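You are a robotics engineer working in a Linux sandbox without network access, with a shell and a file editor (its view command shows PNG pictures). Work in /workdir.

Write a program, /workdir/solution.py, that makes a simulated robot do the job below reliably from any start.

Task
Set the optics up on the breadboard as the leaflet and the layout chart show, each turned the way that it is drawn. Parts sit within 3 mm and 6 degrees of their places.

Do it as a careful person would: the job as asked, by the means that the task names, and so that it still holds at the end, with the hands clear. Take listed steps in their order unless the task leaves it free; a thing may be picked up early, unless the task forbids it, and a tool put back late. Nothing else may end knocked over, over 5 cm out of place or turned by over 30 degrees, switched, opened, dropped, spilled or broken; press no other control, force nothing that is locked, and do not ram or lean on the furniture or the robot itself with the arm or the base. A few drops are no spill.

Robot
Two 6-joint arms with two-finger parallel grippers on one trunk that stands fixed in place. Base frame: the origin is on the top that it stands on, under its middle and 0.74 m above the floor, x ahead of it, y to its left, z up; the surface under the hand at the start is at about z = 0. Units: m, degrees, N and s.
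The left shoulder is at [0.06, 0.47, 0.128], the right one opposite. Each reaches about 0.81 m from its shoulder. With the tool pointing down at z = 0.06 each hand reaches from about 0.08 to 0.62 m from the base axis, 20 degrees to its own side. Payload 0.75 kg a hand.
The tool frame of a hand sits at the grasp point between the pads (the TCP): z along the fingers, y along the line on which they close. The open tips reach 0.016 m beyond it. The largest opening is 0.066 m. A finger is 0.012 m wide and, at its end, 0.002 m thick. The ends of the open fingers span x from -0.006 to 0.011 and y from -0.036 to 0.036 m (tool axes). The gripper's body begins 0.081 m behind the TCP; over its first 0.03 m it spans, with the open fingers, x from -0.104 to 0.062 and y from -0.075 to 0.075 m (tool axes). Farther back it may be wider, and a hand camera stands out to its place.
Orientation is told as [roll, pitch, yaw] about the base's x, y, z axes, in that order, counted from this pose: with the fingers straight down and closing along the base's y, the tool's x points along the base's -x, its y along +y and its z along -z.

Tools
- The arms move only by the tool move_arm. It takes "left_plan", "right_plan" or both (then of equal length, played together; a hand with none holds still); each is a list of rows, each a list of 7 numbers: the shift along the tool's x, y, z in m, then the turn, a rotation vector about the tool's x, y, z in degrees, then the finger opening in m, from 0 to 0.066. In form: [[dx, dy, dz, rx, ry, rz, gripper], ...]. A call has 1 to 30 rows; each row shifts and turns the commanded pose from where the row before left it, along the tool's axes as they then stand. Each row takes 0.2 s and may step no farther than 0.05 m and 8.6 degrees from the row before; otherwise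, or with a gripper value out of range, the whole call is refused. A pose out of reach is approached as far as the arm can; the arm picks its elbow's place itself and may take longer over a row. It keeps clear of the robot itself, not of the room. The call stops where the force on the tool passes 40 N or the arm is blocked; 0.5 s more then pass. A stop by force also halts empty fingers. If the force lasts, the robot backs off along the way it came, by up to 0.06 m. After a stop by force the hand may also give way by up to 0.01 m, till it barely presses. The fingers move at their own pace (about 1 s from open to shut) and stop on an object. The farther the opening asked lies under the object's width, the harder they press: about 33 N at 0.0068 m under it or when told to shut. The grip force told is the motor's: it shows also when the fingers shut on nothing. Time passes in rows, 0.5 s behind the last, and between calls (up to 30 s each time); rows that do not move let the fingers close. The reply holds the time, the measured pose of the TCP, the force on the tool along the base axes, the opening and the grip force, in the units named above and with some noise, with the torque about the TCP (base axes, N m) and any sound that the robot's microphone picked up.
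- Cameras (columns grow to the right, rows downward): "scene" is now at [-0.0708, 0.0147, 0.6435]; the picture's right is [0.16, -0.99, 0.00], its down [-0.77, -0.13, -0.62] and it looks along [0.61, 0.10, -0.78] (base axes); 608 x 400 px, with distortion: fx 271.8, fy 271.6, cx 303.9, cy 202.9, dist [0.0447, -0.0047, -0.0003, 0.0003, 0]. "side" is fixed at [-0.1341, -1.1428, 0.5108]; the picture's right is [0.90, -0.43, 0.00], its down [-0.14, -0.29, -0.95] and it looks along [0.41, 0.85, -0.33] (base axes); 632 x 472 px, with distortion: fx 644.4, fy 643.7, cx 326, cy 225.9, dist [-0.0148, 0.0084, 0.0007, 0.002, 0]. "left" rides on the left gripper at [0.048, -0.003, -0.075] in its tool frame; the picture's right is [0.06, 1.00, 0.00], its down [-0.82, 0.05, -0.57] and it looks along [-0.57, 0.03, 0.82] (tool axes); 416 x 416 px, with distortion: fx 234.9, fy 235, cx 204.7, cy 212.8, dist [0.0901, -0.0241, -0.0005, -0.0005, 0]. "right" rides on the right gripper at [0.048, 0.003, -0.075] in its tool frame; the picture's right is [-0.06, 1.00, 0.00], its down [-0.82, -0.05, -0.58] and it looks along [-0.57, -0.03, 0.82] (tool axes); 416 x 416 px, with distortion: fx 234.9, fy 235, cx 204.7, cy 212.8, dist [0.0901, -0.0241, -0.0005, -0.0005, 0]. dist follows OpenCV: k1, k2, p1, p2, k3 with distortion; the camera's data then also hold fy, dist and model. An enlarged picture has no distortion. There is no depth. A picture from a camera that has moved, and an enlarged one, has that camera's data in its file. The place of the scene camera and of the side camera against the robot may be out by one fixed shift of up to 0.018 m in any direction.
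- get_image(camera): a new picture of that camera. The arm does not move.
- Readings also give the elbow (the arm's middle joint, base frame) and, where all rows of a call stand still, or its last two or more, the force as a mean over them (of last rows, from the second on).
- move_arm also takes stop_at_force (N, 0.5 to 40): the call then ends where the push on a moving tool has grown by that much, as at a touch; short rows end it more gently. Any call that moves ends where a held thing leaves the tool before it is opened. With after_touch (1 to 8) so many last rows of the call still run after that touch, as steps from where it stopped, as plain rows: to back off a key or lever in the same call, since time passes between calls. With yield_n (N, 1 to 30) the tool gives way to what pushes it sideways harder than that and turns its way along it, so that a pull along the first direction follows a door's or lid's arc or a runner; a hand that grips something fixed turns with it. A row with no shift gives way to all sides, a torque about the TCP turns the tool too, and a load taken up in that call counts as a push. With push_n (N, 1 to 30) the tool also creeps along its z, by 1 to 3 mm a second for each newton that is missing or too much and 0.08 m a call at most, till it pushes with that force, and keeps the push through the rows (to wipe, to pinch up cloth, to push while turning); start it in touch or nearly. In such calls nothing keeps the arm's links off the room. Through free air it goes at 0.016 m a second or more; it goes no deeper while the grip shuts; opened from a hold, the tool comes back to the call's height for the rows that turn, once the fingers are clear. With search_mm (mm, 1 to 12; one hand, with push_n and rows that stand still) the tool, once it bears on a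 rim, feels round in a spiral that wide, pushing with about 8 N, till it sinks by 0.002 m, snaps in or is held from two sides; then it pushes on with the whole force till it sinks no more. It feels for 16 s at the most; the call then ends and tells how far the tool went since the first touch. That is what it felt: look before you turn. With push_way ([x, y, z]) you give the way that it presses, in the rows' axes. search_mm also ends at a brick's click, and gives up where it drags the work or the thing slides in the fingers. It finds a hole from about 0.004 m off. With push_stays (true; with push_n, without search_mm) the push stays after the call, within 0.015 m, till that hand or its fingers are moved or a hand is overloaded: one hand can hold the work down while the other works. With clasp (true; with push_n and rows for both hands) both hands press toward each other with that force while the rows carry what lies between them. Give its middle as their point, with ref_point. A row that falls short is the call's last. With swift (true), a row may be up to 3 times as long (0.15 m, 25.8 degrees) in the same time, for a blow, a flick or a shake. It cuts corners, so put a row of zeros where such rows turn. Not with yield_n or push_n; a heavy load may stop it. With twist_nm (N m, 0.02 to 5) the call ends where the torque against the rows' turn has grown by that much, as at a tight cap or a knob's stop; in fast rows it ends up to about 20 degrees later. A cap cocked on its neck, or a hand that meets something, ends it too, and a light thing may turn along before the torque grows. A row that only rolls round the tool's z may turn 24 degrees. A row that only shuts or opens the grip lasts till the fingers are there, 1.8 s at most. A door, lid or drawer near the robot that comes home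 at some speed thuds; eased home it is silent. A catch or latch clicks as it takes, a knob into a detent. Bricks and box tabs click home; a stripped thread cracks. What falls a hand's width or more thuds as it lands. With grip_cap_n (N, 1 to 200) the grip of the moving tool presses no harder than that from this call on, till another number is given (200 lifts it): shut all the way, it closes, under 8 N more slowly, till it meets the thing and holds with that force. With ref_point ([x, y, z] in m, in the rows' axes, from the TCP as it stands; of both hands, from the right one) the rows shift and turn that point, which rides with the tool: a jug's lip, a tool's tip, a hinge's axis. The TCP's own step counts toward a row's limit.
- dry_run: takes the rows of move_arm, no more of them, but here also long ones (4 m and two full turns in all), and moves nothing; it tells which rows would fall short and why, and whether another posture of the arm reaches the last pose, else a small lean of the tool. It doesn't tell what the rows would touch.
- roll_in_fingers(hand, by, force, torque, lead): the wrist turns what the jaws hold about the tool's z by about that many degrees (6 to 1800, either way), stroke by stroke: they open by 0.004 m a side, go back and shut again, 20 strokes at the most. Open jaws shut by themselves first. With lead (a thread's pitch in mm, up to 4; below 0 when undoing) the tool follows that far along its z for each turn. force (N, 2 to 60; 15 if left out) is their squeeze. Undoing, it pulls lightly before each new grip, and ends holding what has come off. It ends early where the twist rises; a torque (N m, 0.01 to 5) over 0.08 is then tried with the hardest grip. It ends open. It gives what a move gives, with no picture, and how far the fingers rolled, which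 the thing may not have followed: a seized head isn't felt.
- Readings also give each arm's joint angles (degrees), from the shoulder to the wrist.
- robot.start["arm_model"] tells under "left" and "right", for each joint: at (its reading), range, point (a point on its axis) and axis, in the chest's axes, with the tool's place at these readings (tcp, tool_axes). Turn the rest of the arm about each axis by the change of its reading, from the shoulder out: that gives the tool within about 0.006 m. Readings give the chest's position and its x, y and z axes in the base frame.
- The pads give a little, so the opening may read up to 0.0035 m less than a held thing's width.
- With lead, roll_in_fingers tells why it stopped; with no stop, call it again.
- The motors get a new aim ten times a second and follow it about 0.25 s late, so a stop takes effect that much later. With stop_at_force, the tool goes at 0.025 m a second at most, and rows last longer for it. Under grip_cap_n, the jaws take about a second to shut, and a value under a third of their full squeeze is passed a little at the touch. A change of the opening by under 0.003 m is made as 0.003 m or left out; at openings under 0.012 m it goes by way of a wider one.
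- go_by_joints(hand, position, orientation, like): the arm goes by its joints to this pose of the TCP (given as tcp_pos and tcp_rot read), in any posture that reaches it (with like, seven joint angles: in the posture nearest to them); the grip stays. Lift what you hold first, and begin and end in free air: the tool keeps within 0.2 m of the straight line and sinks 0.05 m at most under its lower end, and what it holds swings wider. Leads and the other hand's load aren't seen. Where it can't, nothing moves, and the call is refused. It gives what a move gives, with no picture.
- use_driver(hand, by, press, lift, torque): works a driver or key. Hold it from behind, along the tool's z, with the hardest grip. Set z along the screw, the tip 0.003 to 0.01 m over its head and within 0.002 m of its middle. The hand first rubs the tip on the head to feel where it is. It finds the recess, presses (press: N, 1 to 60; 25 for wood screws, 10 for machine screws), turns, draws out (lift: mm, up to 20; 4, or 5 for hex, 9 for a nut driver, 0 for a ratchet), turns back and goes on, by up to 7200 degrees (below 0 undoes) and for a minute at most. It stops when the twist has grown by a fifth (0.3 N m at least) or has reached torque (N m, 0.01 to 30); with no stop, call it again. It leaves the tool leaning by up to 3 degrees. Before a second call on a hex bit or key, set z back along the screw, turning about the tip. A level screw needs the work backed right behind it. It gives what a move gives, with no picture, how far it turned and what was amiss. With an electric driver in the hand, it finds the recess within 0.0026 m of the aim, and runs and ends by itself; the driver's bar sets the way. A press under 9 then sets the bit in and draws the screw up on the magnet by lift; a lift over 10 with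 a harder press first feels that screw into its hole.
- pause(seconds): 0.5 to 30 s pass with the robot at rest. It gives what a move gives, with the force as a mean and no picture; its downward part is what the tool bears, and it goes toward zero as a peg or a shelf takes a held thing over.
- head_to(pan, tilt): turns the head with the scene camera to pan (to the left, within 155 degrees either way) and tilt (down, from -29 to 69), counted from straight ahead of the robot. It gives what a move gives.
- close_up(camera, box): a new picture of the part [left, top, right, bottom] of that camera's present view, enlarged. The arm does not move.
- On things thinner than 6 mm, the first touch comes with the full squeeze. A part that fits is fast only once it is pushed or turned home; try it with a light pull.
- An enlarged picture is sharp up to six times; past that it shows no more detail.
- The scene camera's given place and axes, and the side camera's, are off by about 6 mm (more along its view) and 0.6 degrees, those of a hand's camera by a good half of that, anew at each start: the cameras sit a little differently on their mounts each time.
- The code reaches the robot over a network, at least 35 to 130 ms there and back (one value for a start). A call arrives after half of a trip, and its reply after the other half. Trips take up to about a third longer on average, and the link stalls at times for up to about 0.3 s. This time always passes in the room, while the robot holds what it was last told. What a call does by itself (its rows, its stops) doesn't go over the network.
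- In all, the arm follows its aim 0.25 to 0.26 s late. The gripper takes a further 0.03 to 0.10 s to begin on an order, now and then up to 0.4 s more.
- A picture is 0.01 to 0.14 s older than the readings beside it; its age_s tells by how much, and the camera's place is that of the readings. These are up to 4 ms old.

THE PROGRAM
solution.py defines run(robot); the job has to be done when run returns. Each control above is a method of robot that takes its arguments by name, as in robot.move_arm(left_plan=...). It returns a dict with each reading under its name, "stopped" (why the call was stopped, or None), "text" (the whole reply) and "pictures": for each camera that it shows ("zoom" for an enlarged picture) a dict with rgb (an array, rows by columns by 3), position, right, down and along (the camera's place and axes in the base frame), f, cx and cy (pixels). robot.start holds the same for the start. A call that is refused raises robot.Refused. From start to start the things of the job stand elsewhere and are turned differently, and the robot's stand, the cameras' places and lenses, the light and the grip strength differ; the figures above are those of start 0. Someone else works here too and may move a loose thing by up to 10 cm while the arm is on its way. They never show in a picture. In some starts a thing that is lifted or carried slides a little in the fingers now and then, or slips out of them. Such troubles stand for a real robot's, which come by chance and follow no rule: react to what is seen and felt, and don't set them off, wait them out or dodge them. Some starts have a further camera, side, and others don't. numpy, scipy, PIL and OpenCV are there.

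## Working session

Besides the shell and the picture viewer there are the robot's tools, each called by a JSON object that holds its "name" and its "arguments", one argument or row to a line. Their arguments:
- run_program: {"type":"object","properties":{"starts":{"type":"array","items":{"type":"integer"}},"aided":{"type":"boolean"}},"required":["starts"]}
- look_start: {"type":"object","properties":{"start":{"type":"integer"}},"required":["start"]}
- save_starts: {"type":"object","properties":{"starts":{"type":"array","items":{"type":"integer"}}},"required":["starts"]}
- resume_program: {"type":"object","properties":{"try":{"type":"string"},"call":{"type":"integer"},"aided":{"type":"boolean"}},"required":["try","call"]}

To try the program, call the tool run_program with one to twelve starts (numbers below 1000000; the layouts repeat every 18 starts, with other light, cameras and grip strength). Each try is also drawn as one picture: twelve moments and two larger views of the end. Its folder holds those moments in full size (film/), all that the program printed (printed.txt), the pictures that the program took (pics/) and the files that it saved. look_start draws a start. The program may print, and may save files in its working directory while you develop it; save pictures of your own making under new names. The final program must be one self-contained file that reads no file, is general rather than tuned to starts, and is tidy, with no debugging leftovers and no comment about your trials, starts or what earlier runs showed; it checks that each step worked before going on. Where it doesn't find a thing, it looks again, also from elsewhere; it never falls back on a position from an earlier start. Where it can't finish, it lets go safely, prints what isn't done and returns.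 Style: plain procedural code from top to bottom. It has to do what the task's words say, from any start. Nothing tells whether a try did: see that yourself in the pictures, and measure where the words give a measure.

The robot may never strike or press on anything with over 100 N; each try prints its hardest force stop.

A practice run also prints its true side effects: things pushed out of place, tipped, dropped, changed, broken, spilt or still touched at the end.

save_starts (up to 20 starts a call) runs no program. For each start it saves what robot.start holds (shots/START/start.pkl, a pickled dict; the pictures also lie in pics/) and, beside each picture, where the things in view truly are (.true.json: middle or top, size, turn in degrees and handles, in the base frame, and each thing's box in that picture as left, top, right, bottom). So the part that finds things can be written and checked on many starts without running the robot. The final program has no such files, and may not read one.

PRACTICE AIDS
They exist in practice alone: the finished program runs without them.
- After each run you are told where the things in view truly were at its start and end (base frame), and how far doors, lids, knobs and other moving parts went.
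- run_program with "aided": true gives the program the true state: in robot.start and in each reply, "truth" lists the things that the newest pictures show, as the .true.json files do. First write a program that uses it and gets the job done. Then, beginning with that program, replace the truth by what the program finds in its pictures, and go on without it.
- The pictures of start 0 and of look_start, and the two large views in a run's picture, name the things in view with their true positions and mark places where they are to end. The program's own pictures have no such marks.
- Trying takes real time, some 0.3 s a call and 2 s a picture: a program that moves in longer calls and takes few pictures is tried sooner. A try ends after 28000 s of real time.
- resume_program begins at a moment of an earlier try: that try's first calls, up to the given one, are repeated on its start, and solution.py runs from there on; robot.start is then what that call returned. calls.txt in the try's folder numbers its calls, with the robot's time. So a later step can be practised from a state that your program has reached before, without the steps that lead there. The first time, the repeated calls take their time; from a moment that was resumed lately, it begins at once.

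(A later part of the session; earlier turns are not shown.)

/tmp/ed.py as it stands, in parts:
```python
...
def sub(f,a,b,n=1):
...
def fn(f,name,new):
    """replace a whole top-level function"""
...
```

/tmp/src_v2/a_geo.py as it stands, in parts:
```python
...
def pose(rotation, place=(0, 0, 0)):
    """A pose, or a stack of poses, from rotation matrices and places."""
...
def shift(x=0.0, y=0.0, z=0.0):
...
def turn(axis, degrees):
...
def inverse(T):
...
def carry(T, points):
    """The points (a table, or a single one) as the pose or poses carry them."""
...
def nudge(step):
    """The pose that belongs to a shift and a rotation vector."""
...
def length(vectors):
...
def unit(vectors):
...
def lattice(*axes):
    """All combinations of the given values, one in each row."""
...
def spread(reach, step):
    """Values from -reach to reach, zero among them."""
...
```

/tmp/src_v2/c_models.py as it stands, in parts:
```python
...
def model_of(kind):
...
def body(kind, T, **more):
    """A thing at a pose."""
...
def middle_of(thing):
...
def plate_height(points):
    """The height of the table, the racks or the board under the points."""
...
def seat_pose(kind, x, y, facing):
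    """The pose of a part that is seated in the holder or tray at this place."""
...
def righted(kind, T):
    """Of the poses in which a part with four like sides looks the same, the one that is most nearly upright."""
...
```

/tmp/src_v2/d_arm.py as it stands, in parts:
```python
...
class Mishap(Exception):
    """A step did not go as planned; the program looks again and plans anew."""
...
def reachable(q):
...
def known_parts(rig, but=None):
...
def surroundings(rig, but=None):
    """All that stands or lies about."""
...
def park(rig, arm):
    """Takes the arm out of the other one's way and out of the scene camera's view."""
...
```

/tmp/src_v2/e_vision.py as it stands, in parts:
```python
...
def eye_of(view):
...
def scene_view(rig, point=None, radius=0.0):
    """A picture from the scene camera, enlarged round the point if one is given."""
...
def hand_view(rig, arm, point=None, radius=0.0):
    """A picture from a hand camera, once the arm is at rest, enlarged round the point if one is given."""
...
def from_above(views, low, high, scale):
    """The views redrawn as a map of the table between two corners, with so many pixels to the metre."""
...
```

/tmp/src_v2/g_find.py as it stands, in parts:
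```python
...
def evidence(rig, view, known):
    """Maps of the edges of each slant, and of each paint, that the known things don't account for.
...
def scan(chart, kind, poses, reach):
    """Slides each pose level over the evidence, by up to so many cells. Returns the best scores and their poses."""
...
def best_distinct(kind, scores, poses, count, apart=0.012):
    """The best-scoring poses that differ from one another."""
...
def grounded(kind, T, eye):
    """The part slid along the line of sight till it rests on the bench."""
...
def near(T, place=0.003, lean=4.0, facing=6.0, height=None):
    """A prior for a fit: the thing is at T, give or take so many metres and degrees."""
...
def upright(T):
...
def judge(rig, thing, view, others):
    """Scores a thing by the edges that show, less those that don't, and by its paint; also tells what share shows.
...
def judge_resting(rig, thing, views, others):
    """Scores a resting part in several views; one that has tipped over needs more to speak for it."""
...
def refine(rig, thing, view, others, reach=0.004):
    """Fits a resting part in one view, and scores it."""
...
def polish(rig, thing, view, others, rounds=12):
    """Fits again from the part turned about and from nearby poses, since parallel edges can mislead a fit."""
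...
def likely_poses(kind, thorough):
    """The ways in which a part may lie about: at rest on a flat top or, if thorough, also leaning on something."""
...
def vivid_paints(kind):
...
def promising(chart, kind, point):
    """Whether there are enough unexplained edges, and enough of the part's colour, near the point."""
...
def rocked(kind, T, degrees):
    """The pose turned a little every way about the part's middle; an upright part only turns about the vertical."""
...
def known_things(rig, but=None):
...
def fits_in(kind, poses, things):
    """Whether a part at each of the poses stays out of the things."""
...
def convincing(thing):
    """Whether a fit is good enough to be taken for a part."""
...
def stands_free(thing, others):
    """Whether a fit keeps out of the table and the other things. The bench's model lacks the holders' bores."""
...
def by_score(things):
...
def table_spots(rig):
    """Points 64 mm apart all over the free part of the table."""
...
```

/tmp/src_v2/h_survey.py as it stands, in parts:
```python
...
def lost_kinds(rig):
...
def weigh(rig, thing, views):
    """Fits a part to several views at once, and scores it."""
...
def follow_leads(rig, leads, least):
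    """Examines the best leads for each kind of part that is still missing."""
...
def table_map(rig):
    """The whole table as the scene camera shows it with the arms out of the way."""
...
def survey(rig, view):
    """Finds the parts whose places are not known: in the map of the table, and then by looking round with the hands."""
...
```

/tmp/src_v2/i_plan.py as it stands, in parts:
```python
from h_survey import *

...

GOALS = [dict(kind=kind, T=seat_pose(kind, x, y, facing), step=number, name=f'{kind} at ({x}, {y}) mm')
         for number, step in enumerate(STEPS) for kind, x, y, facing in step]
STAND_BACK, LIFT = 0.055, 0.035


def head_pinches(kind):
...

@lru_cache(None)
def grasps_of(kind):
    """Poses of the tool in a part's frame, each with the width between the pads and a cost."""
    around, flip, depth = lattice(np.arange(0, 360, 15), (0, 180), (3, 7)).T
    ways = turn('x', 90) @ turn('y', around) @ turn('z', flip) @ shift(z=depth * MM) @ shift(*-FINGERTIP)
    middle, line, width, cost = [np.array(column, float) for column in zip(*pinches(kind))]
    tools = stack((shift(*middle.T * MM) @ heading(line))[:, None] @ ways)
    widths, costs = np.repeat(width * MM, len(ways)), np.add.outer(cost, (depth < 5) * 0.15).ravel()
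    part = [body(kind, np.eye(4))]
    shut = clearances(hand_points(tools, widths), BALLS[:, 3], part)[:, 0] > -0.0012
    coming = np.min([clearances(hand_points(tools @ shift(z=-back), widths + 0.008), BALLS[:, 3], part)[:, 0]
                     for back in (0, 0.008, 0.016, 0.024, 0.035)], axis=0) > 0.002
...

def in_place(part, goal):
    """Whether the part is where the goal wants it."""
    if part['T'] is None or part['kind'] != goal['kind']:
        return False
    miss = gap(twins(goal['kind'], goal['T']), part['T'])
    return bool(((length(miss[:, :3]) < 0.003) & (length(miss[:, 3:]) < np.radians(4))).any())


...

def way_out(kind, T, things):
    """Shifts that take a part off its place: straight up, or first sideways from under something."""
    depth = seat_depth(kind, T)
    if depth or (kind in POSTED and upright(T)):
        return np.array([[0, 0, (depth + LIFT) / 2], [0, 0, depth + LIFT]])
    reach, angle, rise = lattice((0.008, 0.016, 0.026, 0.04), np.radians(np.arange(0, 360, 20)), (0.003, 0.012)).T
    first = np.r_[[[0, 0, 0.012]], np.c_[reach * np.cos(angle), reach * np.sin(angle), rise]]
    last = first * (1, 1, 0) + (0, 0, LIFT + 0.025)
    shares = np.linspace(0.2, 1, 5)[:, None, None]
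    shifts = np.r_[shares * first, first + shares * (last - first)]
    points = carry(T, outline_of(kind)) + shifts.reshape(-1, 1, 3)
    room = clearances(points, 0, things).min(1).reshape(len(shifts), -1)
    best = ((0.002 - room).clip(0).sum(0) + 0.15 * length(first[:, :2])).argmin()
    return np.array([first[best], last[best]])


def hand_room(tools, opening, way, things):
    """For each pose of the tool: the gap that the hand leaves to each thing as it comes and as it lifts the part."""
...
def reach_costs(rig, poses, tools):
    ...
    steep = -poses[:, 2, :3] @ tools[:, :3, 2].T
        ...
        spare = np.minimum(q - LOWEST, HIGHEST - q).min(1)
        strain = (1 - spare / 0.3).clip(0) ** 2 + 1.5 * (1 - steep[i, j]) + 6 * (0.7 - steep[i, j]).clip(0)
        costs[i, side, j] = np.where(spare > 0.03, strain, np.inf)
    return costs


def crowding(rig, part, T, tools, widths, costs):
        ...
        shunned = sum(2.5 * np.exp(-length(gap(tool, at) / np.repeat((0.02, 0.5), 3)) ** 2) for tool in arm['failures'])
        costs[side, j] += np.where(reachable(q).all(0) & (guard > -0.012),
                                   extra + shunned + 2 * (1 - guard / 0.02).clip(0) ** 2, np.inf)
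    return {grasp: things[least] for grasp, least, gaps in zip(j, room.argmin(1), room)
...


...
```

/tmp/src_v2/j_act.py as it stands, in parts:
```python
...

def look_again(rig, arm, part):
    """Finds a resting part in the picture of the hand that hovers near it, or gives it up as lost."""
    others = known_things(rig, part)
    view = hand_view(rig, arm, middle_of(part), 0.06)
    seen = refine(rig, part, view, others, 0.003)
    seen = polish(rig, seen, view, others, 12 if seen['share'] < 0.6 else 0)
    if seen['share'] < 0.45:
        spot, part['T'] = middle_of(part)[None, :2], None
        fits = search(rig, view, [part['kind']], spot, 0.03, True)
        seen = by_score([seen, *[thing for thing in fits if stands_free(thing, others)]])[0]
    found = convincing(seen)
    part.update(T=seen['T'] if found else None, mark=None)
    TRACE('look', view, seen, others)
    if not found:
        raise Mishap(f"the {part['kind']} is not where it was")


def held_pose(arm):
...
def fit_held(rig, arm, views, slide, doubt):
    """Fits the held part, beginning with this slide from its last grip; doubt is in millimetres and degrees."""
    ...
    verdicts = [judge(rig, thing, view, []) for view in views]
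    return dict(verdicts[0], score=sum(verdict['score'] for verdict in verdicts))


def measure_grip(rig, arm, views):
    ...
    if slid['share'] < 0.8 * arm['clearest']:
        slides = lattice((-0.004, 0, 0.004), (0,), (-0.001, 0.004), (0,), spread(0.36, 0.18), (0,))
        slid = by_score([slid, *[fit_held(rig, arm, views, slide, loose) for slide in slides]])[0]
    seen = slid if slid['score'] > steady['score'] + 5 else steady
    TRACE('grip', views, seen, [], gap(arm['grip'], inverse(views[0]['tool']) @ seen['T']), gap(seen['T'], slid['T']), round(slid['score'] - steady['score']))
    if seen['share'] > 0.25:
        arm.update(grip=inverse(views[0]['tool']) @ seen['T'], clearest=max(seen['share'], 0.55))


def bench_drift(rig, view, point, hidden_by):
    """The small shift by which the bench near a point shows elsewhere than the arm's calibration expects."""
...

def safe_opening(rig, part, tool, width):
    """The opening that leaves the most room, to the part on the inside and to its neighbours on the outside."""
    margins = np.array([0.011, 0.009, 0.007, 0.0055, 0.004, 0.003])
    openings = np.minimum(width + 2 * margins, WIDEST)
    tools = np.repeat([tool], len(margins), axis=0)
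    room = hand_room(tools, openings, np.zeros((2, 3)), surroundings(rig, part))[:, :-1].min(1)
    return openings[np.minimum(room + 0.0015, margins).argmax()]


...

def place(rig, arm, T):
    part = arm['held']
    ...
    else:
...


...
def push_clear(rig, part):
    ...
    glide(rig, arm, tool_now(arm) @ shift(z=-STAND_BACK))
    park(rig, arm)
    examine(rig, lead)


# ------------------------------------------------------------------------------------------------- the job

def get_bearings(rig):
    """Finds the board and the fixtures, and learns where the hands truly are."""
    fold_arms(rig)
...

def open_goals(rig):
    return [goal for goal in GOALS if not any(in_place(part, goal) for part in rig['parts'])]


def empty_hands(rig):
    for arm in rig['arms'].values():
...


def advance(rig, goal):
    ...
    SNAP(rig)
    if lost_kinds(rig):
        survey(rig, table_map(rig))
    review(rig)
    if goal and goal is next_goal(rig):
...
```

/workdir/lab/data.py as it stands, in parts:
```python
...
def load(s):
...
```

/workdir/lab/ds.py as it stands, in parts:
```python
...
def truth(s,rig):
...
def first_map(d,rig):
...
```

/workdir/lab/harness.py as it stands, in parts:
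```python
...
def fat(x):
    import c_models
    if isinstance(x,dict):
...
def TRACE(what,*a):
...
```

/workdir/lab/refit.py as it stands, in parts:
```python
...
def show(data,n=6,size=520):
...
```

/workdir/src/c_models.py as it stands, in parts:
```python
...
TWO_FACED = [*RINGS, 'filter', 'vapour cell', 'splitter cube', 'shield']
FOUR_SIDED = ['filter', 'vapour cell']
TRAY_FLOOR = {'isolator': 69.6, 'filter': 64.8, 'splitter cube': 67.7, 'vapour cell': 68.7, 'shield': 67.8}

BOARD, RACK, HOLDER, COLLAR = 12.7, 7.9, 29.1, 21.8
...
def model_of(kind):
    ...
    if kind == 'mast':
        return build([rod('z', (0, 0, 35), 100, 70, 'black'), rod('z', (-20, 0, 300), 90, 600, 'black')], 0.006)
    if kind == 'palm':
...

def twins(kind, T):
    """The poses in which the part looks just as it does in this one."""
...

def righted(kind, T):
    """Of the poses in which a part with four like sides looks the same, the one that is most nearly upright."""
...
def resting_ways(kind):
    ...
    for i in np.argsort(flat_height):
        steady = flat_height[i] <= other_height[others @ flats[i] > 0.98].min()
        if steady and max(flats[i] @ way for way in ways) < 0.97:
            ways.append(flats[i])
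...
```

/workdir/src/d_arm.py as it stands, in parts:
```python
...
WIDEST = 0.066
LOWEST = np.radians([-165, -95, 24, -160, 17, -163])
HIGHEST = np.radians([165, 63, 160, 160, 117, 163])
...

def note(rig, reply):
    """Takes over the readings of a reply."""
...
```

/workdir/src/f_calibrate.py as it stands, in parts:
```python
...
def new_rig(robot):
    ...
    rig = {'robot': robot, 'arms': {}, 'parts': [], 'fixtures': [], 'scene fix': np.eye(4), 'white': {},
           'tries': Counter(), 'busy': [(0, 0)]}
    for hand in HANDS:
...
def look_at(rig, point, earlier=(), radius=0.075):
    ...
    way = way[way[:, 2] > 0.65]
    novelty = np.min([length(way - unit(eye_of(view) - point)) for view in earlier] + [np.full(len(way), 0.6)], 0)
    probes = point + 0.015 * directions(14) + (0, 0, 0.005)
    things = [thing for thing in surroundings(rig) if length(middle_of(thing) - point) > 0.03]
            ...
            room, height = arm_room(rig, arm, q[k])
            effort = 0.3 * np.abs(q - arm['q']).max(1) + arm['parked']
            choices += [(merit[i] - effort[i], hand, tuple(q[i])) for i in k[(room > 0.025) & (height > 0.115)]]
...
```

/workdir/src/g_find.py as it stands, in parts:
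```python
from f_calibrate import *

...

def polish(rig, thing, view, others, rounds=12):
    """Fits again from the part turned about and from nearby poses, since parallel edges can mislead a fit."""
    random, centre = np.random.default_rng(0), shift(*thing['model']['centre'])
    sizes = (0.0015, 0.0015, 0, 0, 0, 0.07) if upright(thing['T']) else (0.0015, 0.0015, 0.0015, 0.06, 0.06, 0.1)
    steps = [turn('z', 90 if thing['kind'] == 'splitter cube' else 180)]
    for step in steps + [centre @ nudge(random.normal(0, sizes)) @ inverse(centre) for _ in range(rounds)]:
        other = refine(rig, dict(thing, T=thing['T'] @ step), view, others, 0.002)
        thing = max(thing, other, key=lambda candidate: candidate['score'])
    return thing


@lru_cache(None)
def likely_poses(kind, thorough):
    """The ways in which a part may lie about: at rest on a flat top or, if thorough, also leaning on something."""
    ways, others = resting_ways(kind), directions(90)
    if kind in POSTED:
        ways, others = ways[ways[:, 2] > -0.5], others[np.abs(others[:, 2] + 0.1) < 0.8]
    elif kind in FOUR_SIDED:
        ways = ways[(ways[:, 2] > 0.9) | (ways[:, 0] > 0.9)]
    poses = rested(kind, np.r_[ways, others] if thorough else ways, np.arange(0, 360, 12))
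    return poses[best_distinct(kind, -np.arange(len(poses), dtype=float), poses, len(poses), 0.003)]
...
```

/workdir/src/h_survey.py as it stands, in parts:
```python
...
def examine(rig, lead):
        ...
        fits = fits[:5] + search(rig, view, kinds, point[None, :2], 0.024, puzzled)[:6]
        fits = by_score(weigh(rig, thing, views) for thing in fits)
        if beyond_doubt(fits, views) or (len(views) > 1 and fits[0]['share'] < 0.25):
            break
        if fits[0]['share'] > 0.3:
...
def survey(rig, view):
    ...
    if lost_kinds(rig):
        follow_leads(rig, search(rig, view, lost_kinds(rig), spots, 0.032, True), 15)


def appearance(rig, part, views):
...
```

```bash
cd /workdir/lab; cat ed.py; cat > /tmp/e.py <<'E'
from ed import *
# ---- models
sub('c_models',"""FOUR_SIDED = ['filter', 'vapour cell']
""","""FOUR_SIDED = ['filter', 'vapour cell']
MARKED = ['isolator', 'splitter cube', 'shield']
""")
sub('c_models',"""rod('z', (0, 0, 35), 100, 70, 'black'), rod('z', (-20, 0, 300), 90, 600, 'black')""","""rod('z', (0, 0, 35), 120, 70, 'black'), rod('z', (-20, 0, 300), 104, 600, 'black')""")
sub('c_models',"""def twins(kind, T):""","""GOALS = [dict(kind=kind, T=seat_pose(kind, x, y, facing), step=number, name=f'{kind} at ({x}, {y}) mm')
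         for number, step in enumerate(STEPS) for kind, x, y, facing in step]


def twins(kind, T):""")
sub('c_models',"""@lru_cache(None)
def resting_ways""","""@lru_cache(None)
def rolls_of(kind):
    \"\"\"The turns about its middle that leave a box-like part's outline as it is, beginning with none.\"\"\"
    model, turns = model_of(kind), pose(Rotation.create_group('O').as_matrix())
    size, centre = np.ptp(model['corners'], axis=0), shift(*model['centre'])
    turns = turns[length(np.abs(turns[:, :3, :3]) @ size - size) < MM]
    return centre @ turns[np.argsort(-np.trace(turns, axis1=1, axis2=2))] @ inverse(centre)


@lru_cache(None)
def resting_ways""")
sub('c_models',"others @ flats[i] > 0.98]","others @ flats[i] > (0.98 if kind in POSTED else 0.965)]")
sub('i_plan',"""GOALS = [dict(kind=kind, T=seat_pose(kind, x, y, facing), step=number, name=f'{kind} at ({x}, {y}) mm')
         for number, step in enumerate(STEPS) for kind, x, y, facing in step]
""","")
# ---- arm
sub('d_arm',"[-165, -95, 24, -160, 17, -163]","[-165, -95, 30, -160, 17, -163]")
sub('d_arm',"""def note(rig, reply):""","""def shakiness(q):
    \"\"\"From 0 to 1: the straighter the elbow, the less still and true the arm stands.\"\"\"
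    return ((np.radians(70) - q[..., 2]) / np.radians(40)).clip(0) ** 2


def note(rig, reply):""")
sub('f_calibrate',"effort = 0.3 * np.abs(q - arm['q']).max(1) + arm['parked']","effort = 0.3 * np.abs(q - arm['q']).max(1) + arm['parked'] + shakiness(q)")
sub('f_calibrate',"""    novelty = np.min([length(way - unit(eye_of(view) - point)) for view in earlier] + [np.full(len(way), 0.6)], 0)
""","""    novelty = np.min([length(way - unit(eye_of(view) - point)) for view in earlier] + [np.full(len(way), 0.8)], 0)
""")
sub('i_plan',"""        strain = (1 - spare / 0.3).clip(0) ** 2 + 1.5 * (1 - steep[i, j]) + 6 * (0.7 - steep[i, j]).clip(0)
        costs[i, side, j] = np.where(spare > 0.03, strain, np.inf)""","""        tilt = 1.5 * (1 - steep[i, j]) + 6 * (0.7 - steep[i, j]).clip(0)
        costs[i, side, j] = np.where(spare > 0.03, (1 - spare / 0.3).clip(0) ** 2 + shakiness(q) + tilt, np.inf)""")
sub('i_plan',"""        costs[side, j] += np.where(reachable(q).all(0) & (guard > -0.012),
                                   extra + shunned + 2 * (1 - guard / 0.02).clip(0) ** 2, np.inf)""","""        strain = 2 * (1 - guard / 0.02).clip(0) ** 2 + 1.5 * shakiness(q).max(0)
        costs[side, j] += np.where(reachable(q).all(0) & (guard > -0.012), extra + shunned + strain, np.inf)""")
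# ---- search
fn('g_find','polish','''def polish(rig, thing, view, others, rounds=12):
    """Fits again from the part turned about and from nearby poses, since parallel edges can mislead a fit."""
    random, centre = np.random.default_rng(0), shift(*thing['model']['centre'])
    sizes = (0.0015, 0.0015, 0, 0, 0, 0.07) if upright(thing['T']) else (0.0015, 0.0015, 0.0015, 0.06, 0.06, 0.1)
    steps = [turn('z', 180)] * (thing['kind'] in POSTED and thing['kind'] not in TWO_FACED)
    for step in steps + [centre @ nudge(random.normal(0, sizes)) @ inverse(centre) for _ in range(rounds)]:
        other = refine(rig, dict(thing, T=thing['T'] @ step), view, others, 0.002)
        thing = max(thing, other, key=lambda candidate: candidate['score'])
    return thing


def orient(rig, thing, views, others):
    """Turns a box-like part's marks the way that the views show. Marks that are missed are taken to be underneath."""
    if thing['kind'] not in MARKED:
        return thing
    poses = thing['T'] @ rolls_of(thing['kind'])
    scores = [sum(judge(rig, dict(thing, T=T), view, others)['score'] for view in views) - 4 * T[2, 2] for T in poses]
    best = np.argmax(scores) if max(scores) > scores[0] + 20 else 0
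    return judge_resting(rig, dict(thing, T=poses[best]), views, others)
''')
fn('g_find','search','''def shortlist(kind, scores, poses, count, apart):
    """The best poses that differ from one another, and the best pose at each of the other promising places."""
    chosen, middles = best_distinct(kind, scores, poses, count, apart), carry(poses, model_of(kind)['centre'])
    for i in np.argsort(-scores)[:(scores > 0).sum()]:
        if len(chosen) < count + 30 and length(middles[chosen] - middles[i]).min() > 0.03:
            chosen.append(i)
    return poses[chosen]


def rough_poses(rig, chart, kind, spots, reach, thorough):
    """Poses in which the part's outline and paint match the evidence, on the table and the plates or on a tray."""
    trays = np.array(TRAYS)[:, :3] * MM
    places = np.r_[np.c_[spots, plate_height(spots)], trays[cdist(trays[:, :2], spots).min(1) < reach + 0.025]]
    leads, count = [], 120 if kind == 'mirror' else 30
    for place in places:
        if promising(chart, kind, place + (0, 0, 0.025)):
            poses = shift(*place) @ likely_poses(kind, thorough or kind == 'mirror')
            scores, poses = scan(chart, kind, poses, round(reach / 0.002))
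            scores[~fits_in(kind, poses, surroundings(rig)[1:])] = -np.inf
            leads += [(scores[i], poses[i]) for i in best_distinct(kind, scores, poses, max(4, 30 // len(places)))]
    if not leads:
        return []
    scans = [scan(chart, kind, rocked(kind, grounded(kind, T, eye_of(chart)), 7), 3)
             for T in shortlist(kind, *map(np.array, zip(*leads)), count, 0.004)]
    leads = [(scores.max(), poses[scores.argmax()]) for scores, poses in scans]
    return shortlist(kind, *map(np.array, zip(*leads)), count // 3, 0.008)


def search(rig, view, kinds, spots, reach, thorough=False):
    """The best fits of each kind of part within reach of the spots, in a view; parts that are known are left out."""
    known, eye = known_things(rig), eye_of(view)
    shadows = np.r_[spots, eye[:2] + (spots - eye[:2]) * eye[2] / (eye[2] - 0.1)]
    chart = evidence(rig, from_above([view], shadows.min(0) - 0.11, shadows.max(0) + 0.11, 1000), known)
    found = []
    for kind in kinds:
        seats = [goal['T'] for goal in open_goals(rig)
                 if goal['kind'] == kind and length(spots - goal['T'][:2, 3]).min() < reach + 0.015]
        fits = by_score(refine(rig, body(kind, T), view, known)
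                        for T in [*seats, *rough_poses(rig, chart, kind, spots, reach, thorough)])
        found += [orient(rig, polish(rig, thing, view, known), [view], known)
                  for thing in fits[:8 if kind == 'mirror' else 3]]
    return by_score(found)
''')
# move in_place / installed / open_goals up
import re
s=open('/workdir/src/i_plan.py').read()
a=s.index('def in_place');b=s.index('def way_out');moved=s[a:b];open('/workdir/src/i_plan.py','w').write(s[:a]+s[b:])
s=open('/workdir/src/j_act.py').read()
a=s.index('def open_goals');b=s.index('def empty_hands');moved+=s[a:b];open('/workdir/src/j_act.py','w').write(s[:a]+s[b:])
sub('c_models',"def righted(kind, T):",moved+"def righted(kind, T):")
sub('h_survey',"""        fits = by_score(weigh(rig, thing, views) for thing in fits)
""","""        fits = by_score(weigh(rig, thing, views) for thing in fits)
        fits[0] = orient(rig, fits[0], views, known_things(rig)) if fits[0]['score'] > 0 else fits[0]
""")
# ---- act
fn('j_act','look_again','''def look_again(rig, arm, part):
    """Finds a resting part in the picture of the hand that hovers near it, or gives it up as lost."""
    others = known_things(rig, part)
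    view = hand_view(rig, arm, middle_of(part), 0.06)
    seen = refine(rig, part, view, others, 0.003)
    seen = orient(rig, polish(rig, seen, view, others, 12 if seen['share'] < 0.6 else 0), [view], others)
    if seen['share'] < 0.45:
        spot, part['T'] = middle_of(part)[None, :2], None
        fits = search(rig, view, [part['kind']], spot, 0.03, True)
        seen = by_score([seen, *[thing for thing in fits if stands_free(thing, others)]])[0]
    found = convincing(seen)
    part.update(T=seen['T'] if found else None, mark=None)
    TRACE('look', view, seen, others)
    if not found:
        raise Mishap(f"the {part['kind']} is not where it was")
    return view
''')
sub('j_act',"""        slides = lattice((-0.004, 0, 0.004), (0,), (-0.001, 0.004), (0,), spread(0.36, 0.18), (0,))
        slid = by_score([slid, *[fit_held(rig, arm, views, slide, loose) for slide in slides]])[0]
""","""        slides = lattice(spread(0.008, 0.004), (0,), (-0.001, 0.004, 0.009), (0,), spread(0.36, 0.18), (0,))
        slid = by_score([slid, *[fit_held(rig, arm, views, slide, loose) for slide in slides]])[0]
        slid = by_score([slid, fit_held(rig, arm, views, slid['slide'], loose)])[0]
""")
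sub('j_act',"""    return dict(verdicts[0], score=sum(verdict['score'] for verdict in verdicts))
""","""    return dict(verdicts[0], score=sum(verdict['score'] for verdict in verdicts),
                slide=gap(shift(*FINGERTIP), inverse(views[0]['tool']) @ thing['T'] @ inverse(arm['grip']) @ shift(*FINGERTIP)))
""")
sub('j_act',"    if seen['share'] > 0.25:\n        arm.update(grip","    if seen['share'] > 0.35:\n        arm.update(grip")
fn('j_act','safe_opening','''def safe_opening(rig, part, tool, width):
    """The opening that leaves the most room, to the part on the inside and to all else on the outside."""
    margins = np.array([0.011, 0.009, 0.007, 0.0055, 0.004, 0.003])
    openings = np.minimum(width + 2 * margins, WIDEST)
    room = hand_room(np.repeat([tool], len(margins), axis=0), openings, np.zeros((2, 3)), surroundings(rig, part))
    return openings[np.exp(-np.c_[room + 0.0015, margins] / 0.002).sum(1).argmin()]
''')
sub('j_act',"""    look_again(rig, arm, part)
    arm['attempt'] = None
    TRACE('placed', gap(T, part['T']))
""","""    view = look_again(rig, arm, part)
    arm['attempt'] = None
    TRACE('handsaw', gap(T, part['T']))
    if depth:
        measure_seated(rig, arm, part, view)
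    TRACE('placed', gap(T, part['T']))
""")
sub('j_act',"def place(rig, arm, T):",'''def measure_seated(rig, arm, part, view):
    """Measures a part against the bench, in the hand's view of it and in the scene camera's."""
    back = inverse(bench_drift(rig, view, middle_of(part), known_parts(rig)))
    park(rig, arm)
    views, T = [dict(view, T=back @ view['T']), scene_view(rig, middle_of(part), 0.06)], back @ part['T']
    part['T'] = fit(dict(part, T=T), views, known_things(rig, part), (4, 3, 2, 2, 1.5), near(T, 0.003, 2, 3))['T']


def place(rig, arm, T):''')
sub('j_act',"""        park(rig, arm)
    rig['parts'] = [body(goal['kind'], None, mark=None) for goal in GOALS]
    survey(rig, view)
""","""        park(rig, arm)
    error = np.mean([arm['base'][:2, 3] - arm['given base'][:2, 3] for arm in rig['arms'].values()], axis=0)
    for thing in rig['fixtures']:
        if thing['kind'] in ('mast', 'arm base'):
            thing['T'] = shift(*error) @ thing['T']
    rig['parts'] = [body(goal['kind'], None, mark=None) for goal in GOALS]
    survey(rig, view)
""")
sub('j_act',"""    if lost_kinds(rig):
        survey(rig, table_map(rig))
""","""    if any(kind not in rig['unfound'] or (goal and kind == goal['kind']) for kind in lost_kinds(rig)):
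        survey(rig, table_map(rig))
""")
sub('h_survey',"""        follow_leads(rig, search(rig, view, lost_kinds(rig), spots, 0.032, True), 15)
""","""        follow_leads(rig, search(rig, view, lost_kinds(rig), spots, 0.032, True), 15)
    rig['unfound'] = lost_kinds(rig)
""")
sub('f_calibrate',"'busy': [(0, 0)]}","'busy': [(0, 0)], 'unfound': []}")
E
PYTHONPATH=. python /tmp/e.py; cd ../src; python -c "
from j_act import *
for k in MARKED: print(k,len(rolls_of(k)),rolls_of(k)[0].round(3).tolist()[:1])
for k in TRAY_FLOOR: print(k,resting_ways(k).round(2).tolist())"
```

```text
import sys
def sub(f,a,b,n=1):
    p='/workdir/src/'+f; s=open(p).read()
    assert s.count(a)>=1,(f,a)
    assert n==0 or s.count(a)==n,(f,a,s.count(a))
    open(p,'w').write(s.replace(a,b))
def fn(f,name,new):
    """replace a whole top-level function"""
    p='/workdir/src/'+f; s=open(p).read()
    i=s.index('\ndef '+name+'(')+1; j=s.find('\n\n\n',i)
    s=s[:i]+new.strip('\n')+(s[j:] if j>0 else '\n')
    open(p,'w').write(s)Traceback (most recent call last):
  File "/tmp/e.py", line 3, in <module>
    sub('c_models',"""FOUR_SIDED = ['filter', 'vapour cell']
    ~~~^^^^^^^^^^^^^^^^^^^^^^^^^^^^^^^^^^^^^^^^^^^^^^^^^^^^^
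    ""","""FOUR_SIDED = ['filter', 'vapour cell']
    ^^^^^^^^^^^^^^^^^^^^^^^^^^^^^^^^^^^^^^^^^^^^^
    MARKED = ['isolator', 'splitter cube', 'shield']
    ^^^^^^^^^^^^^^^^^^^^^^^^^^^^^^^^^^^^^^^^^^^^^^^^
    """)
    ^^^^
  File "/tmp/ed.py", line 3, in sub
    p='/workdir/src/'+f; s=open(p).read()
                           ~~~~^^^
FileNotFoundError: [Errno 2] No such file or directory: '/workdir/src/c_models'
Traceback (most recent call last):
  File "<string>", line 3, in <module>
    for k in MARKED: print(k,len(rolls_of(k)),rolls_of(k)[0].round(3).tolist()[:1])
             ^^^^^^
NameError: name 'MARKED' is not defined
```

```bash
cd /workdir/lab; rm -f /tmp/ed.py; sed -i "s#p='/workdir/src/'+f;#p='/workdir/src/'+f.replace('.py','')+'.py';#" ed.py; PYTHONPATH=. python /tmp/e.py; cd ../src; python -c "
from j_act import *
for k in MARKED: print(k,len(rolls_of(k)),rolls_of(k)[0].round(3).tolist()[:1])
for k in TRAY_FLOOR: print(k,resting_ways(k).round(2).tolist())"
```

```text
isolator 8 [[1.0, 0.0, 0.0, 0.0]]
splitter cube 24 [[1.0, 0.0, 0.0, 0.0]]
shield 4 [[1.0, 0.0, 0.0, 0.0]]
isolator [[0.0, 0.0, 1.0], [0.0, 0.0, -1.0], [0.0, -1.0, 0.0], [0.0, 1.0, -0.0], [1.0, 0.0, -0.0], [-1.0, -0.0, 0.0]]
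filter [[0.0, 0.0, 1.0], [1.0, -0.0, 0.0], [-1.0, 0.0, 0.0], [-0.0, -0.0, -1.0], [-0.0, -1.0, -0.0], [-0.0, 1.0, -0.0]]
splitter cube [[0.0, 0.0, 1.0], [0.0, 0.0, -1.0], [1.0, -0.0, 0.0], [-1.0, -0.0, 0.0], [0.0, -1.0, 0.0], [0.0, 1.0, -0.0], [0.71, -0.71, 0.0]]
vapour cell [[0.0, 0.0, 1.0], [-0.0, -0.0, -1.0], [0.0, 1.0, -0.0], [-0.0, -1.0, -0.0], [-1.0, -0.0, 0.0], [1.0, -0.0, 0.0]]
shield [[0.0, 0.0, 1.0], [0.0, 0.0, -1.0], [-0.0, -1.0, 0.0], [-0.0, 1.0, -0.0], [1.0, 0.0, 0.0], [-1.0, 0.0, 0.0]]
```

```bash
cd /workdir/lab; cat > /tmp/e.py <<'E'
from ed import *
sub('c_models',"others @ flats[i] > (0.98 if kind in POSTED else 0.965)].min()","others @ flats[i] > 0.98].min()")
sub('c_models',"        if steady and max(","        if steady and (kind in POSTED or np.abs(flats[i]).max() > 0.99) and max(")
E
PYTHONPATH=. python /tmp/e.py; cat > s6.py <<'E'
# offline survey: search on the first map, with truth standing in for examine
import sys; sys.path.insert(0,'/workdir/lab')
from ds import *
import time
for name in sys.argv[1:]:
    d='/workdir/runs/'+name;s=int(name.split('start')[1])
    rig=harness.fat(pickle.load(open(sorted(glob.glob(d+'/snap*.pkl'),key=lambda f:int(f.split('snap')[-1][:-4]))[0],'rb')))
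    v=first_map(d,rig);tr=truth(s,rig);old=rig['parts']
    rig['parts']=[body(g['kind'],None,mark=None) for g in GOALS];spots=table_spots(rig)
    for kinds in ([k for k in lost_kinds(rig) if vivid_paints(k)],None):
        kinds=kinds or lost_kinds(rig);t0=time.time();F=search(rig,v,kinds,spots,.032);txt=[]
        for k in kinds:
            seen=[];row=[]
            for f in F:
                if f['kind']==k and all(length(middle_of(f)-m)>.025 for m in seen):
                    seen.append(middle_of(f));ok=any(kk==k and length((p-middle_of(f))[:2])<.035 for kk,p in tr)
                    row.append(f"{f['score']:.0f}{'' if ok else 'x'}")
                    if ok:
                        part=next((p for p in rig['parts'] if p['T'] is None and p['kind']==k),None)
                        same=[o for o in old if o['kind']==k and o['T'] is not None and length(middle_of(o)-middle_of(f))<.03]
                        if part: part['T']=same[0]['T'] if same else f['T']
            txt.append(k[:5]+' '+'/'.join(row[:4]))
        print(name,f'{time.time()-t0:.0f}s',', '.join(txt),flush=True)
    print('   lost',lost_kinds(rig))
E
export OMP_NUM_THREADS=1 OPENBLAS_NUM_THREADS=1; (python s6.py 024_start5 024_start1 022_start0 > /tmp/a.txt 2>&1 &); python s6.py 024_start2 024_start12 022_start3; sleep 5; cat /tmp/a.txt
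```

```text
024_start2 9s iris 133/12x, half- 74/44/36, isola 197, fibre 130/2x, photo 169/33x, quart 188/54x, filte 183, split 260
024_start2 38s lens 79/30x/11x, mirro 339/266/148/141, vapou 161/-38x/-58x, beam  65/4x/0x, shiel 256/27x/26x
   lost []
024_start12 6s iris 176, half- 105/33/15, isola 244, fibre 200/72x, photo 126/96, quart 159, filte 143/8x, split 264
024_start12 34s lens 122/31, mirro 265/204/163/130x, vapou 179/2x/-31x, beam  185/10x/4x, shiel 270/83x
   lost []
022_start3 7s iris 152/32x, half- 171/80x, isola 196, fibre 182/27x, photo 220, quart 159/88x/39x, filte 201/5x, split 285
022_start3 34s lens 109/46x, mirro 216/159/103/35x, vapou 94/6x/-8x, beam  17/13x/12x, shiel 281/67x
   lost []
024_start5 9s iris 136/21x, half- 172/84x, isola 254, fibre 169/25/19x, photo 213, quart 154/36x, filte 192, split 277
024_start5 37s lens 98/63x/59x, mirro 287/207/189/185, vapou 164/3x/-33x, beam  293, shiel 273/48x/29x
   lost []
024_start1 6s iris 143/69, half- 169, isola 159, fibre 197, photo 228/29, quart 114/31, filte 163, split 227
024_start1 34s lens 139/26x, mirro 283/281/228/172, vapou 178/-10x, beam  301/-2x, shiel 293
   lost []
022_start0 7s iris 81/68x/55, half- 185/64, isola 256, fibre 172/64, photo 171, quart 172, filte 190, split 235
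022_start0 35s lens 151/30x/20x, mirro 293/248/237/36x, vapou 165/-9x/-37x, beam  336/79x, shiel 253/88x/86x
   lost []
```

```bash
cd /workdir; ls; ls lab runs 2>/dev/null | head -80; wc -l src/*.py
```

```text
dev
lab
mont.py
pics
runs
shots
solution.py
src
start0
lab:
__pycache__
build.py
data.py
ds.py
ds1.py
ds2.py
ed.py
g1.py
g2.py
g3.py
g4.py
gt.py
gt0.pkl
gt1.pkl
gt2.pkl
gt3.pkl
gt4.pkl
gt5.pkl
gt6.pkl
gt7.pkl
gt8.pkl
gt9.pkl
harness.py
jam.py
l.sh
m.py
p1.py
p2.py
refit.py
s1.py
s2.py
s3.py
s4.py
s5.py
s6.py
solution_v1.py
wrapper.py

runs:
002_start0
003_start7
004_start7
005_start14
005_start6
005_start7
006_start16
006_start7
007_start14
007_start8
008_start3
008_start9
009_start14
009_start8
010_start8
011_start1
012_start0
012_start2
012_start3
012_start4
012_start5
012_start6
012_start7
012_start8
012_start9
013_start0
014_start0
015_start0
016_start0
017_start7
017_start9
018_start0
019_start0
019_start7
020_start7
020_start9
021_start9
022_start0
022_start1
022_start2
   107 src/a_geo.py
   145 src/b_shapes.py
   219 src/c_models.py
   341 src/d_arm.py
   222 src/e_vision.py
   189 src/f_calibrate.py
   391 src/g_find.py
   114 src/h_survey.py
   292 src/i_plan.py
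   338 src/j_act.py
  2358 total
```

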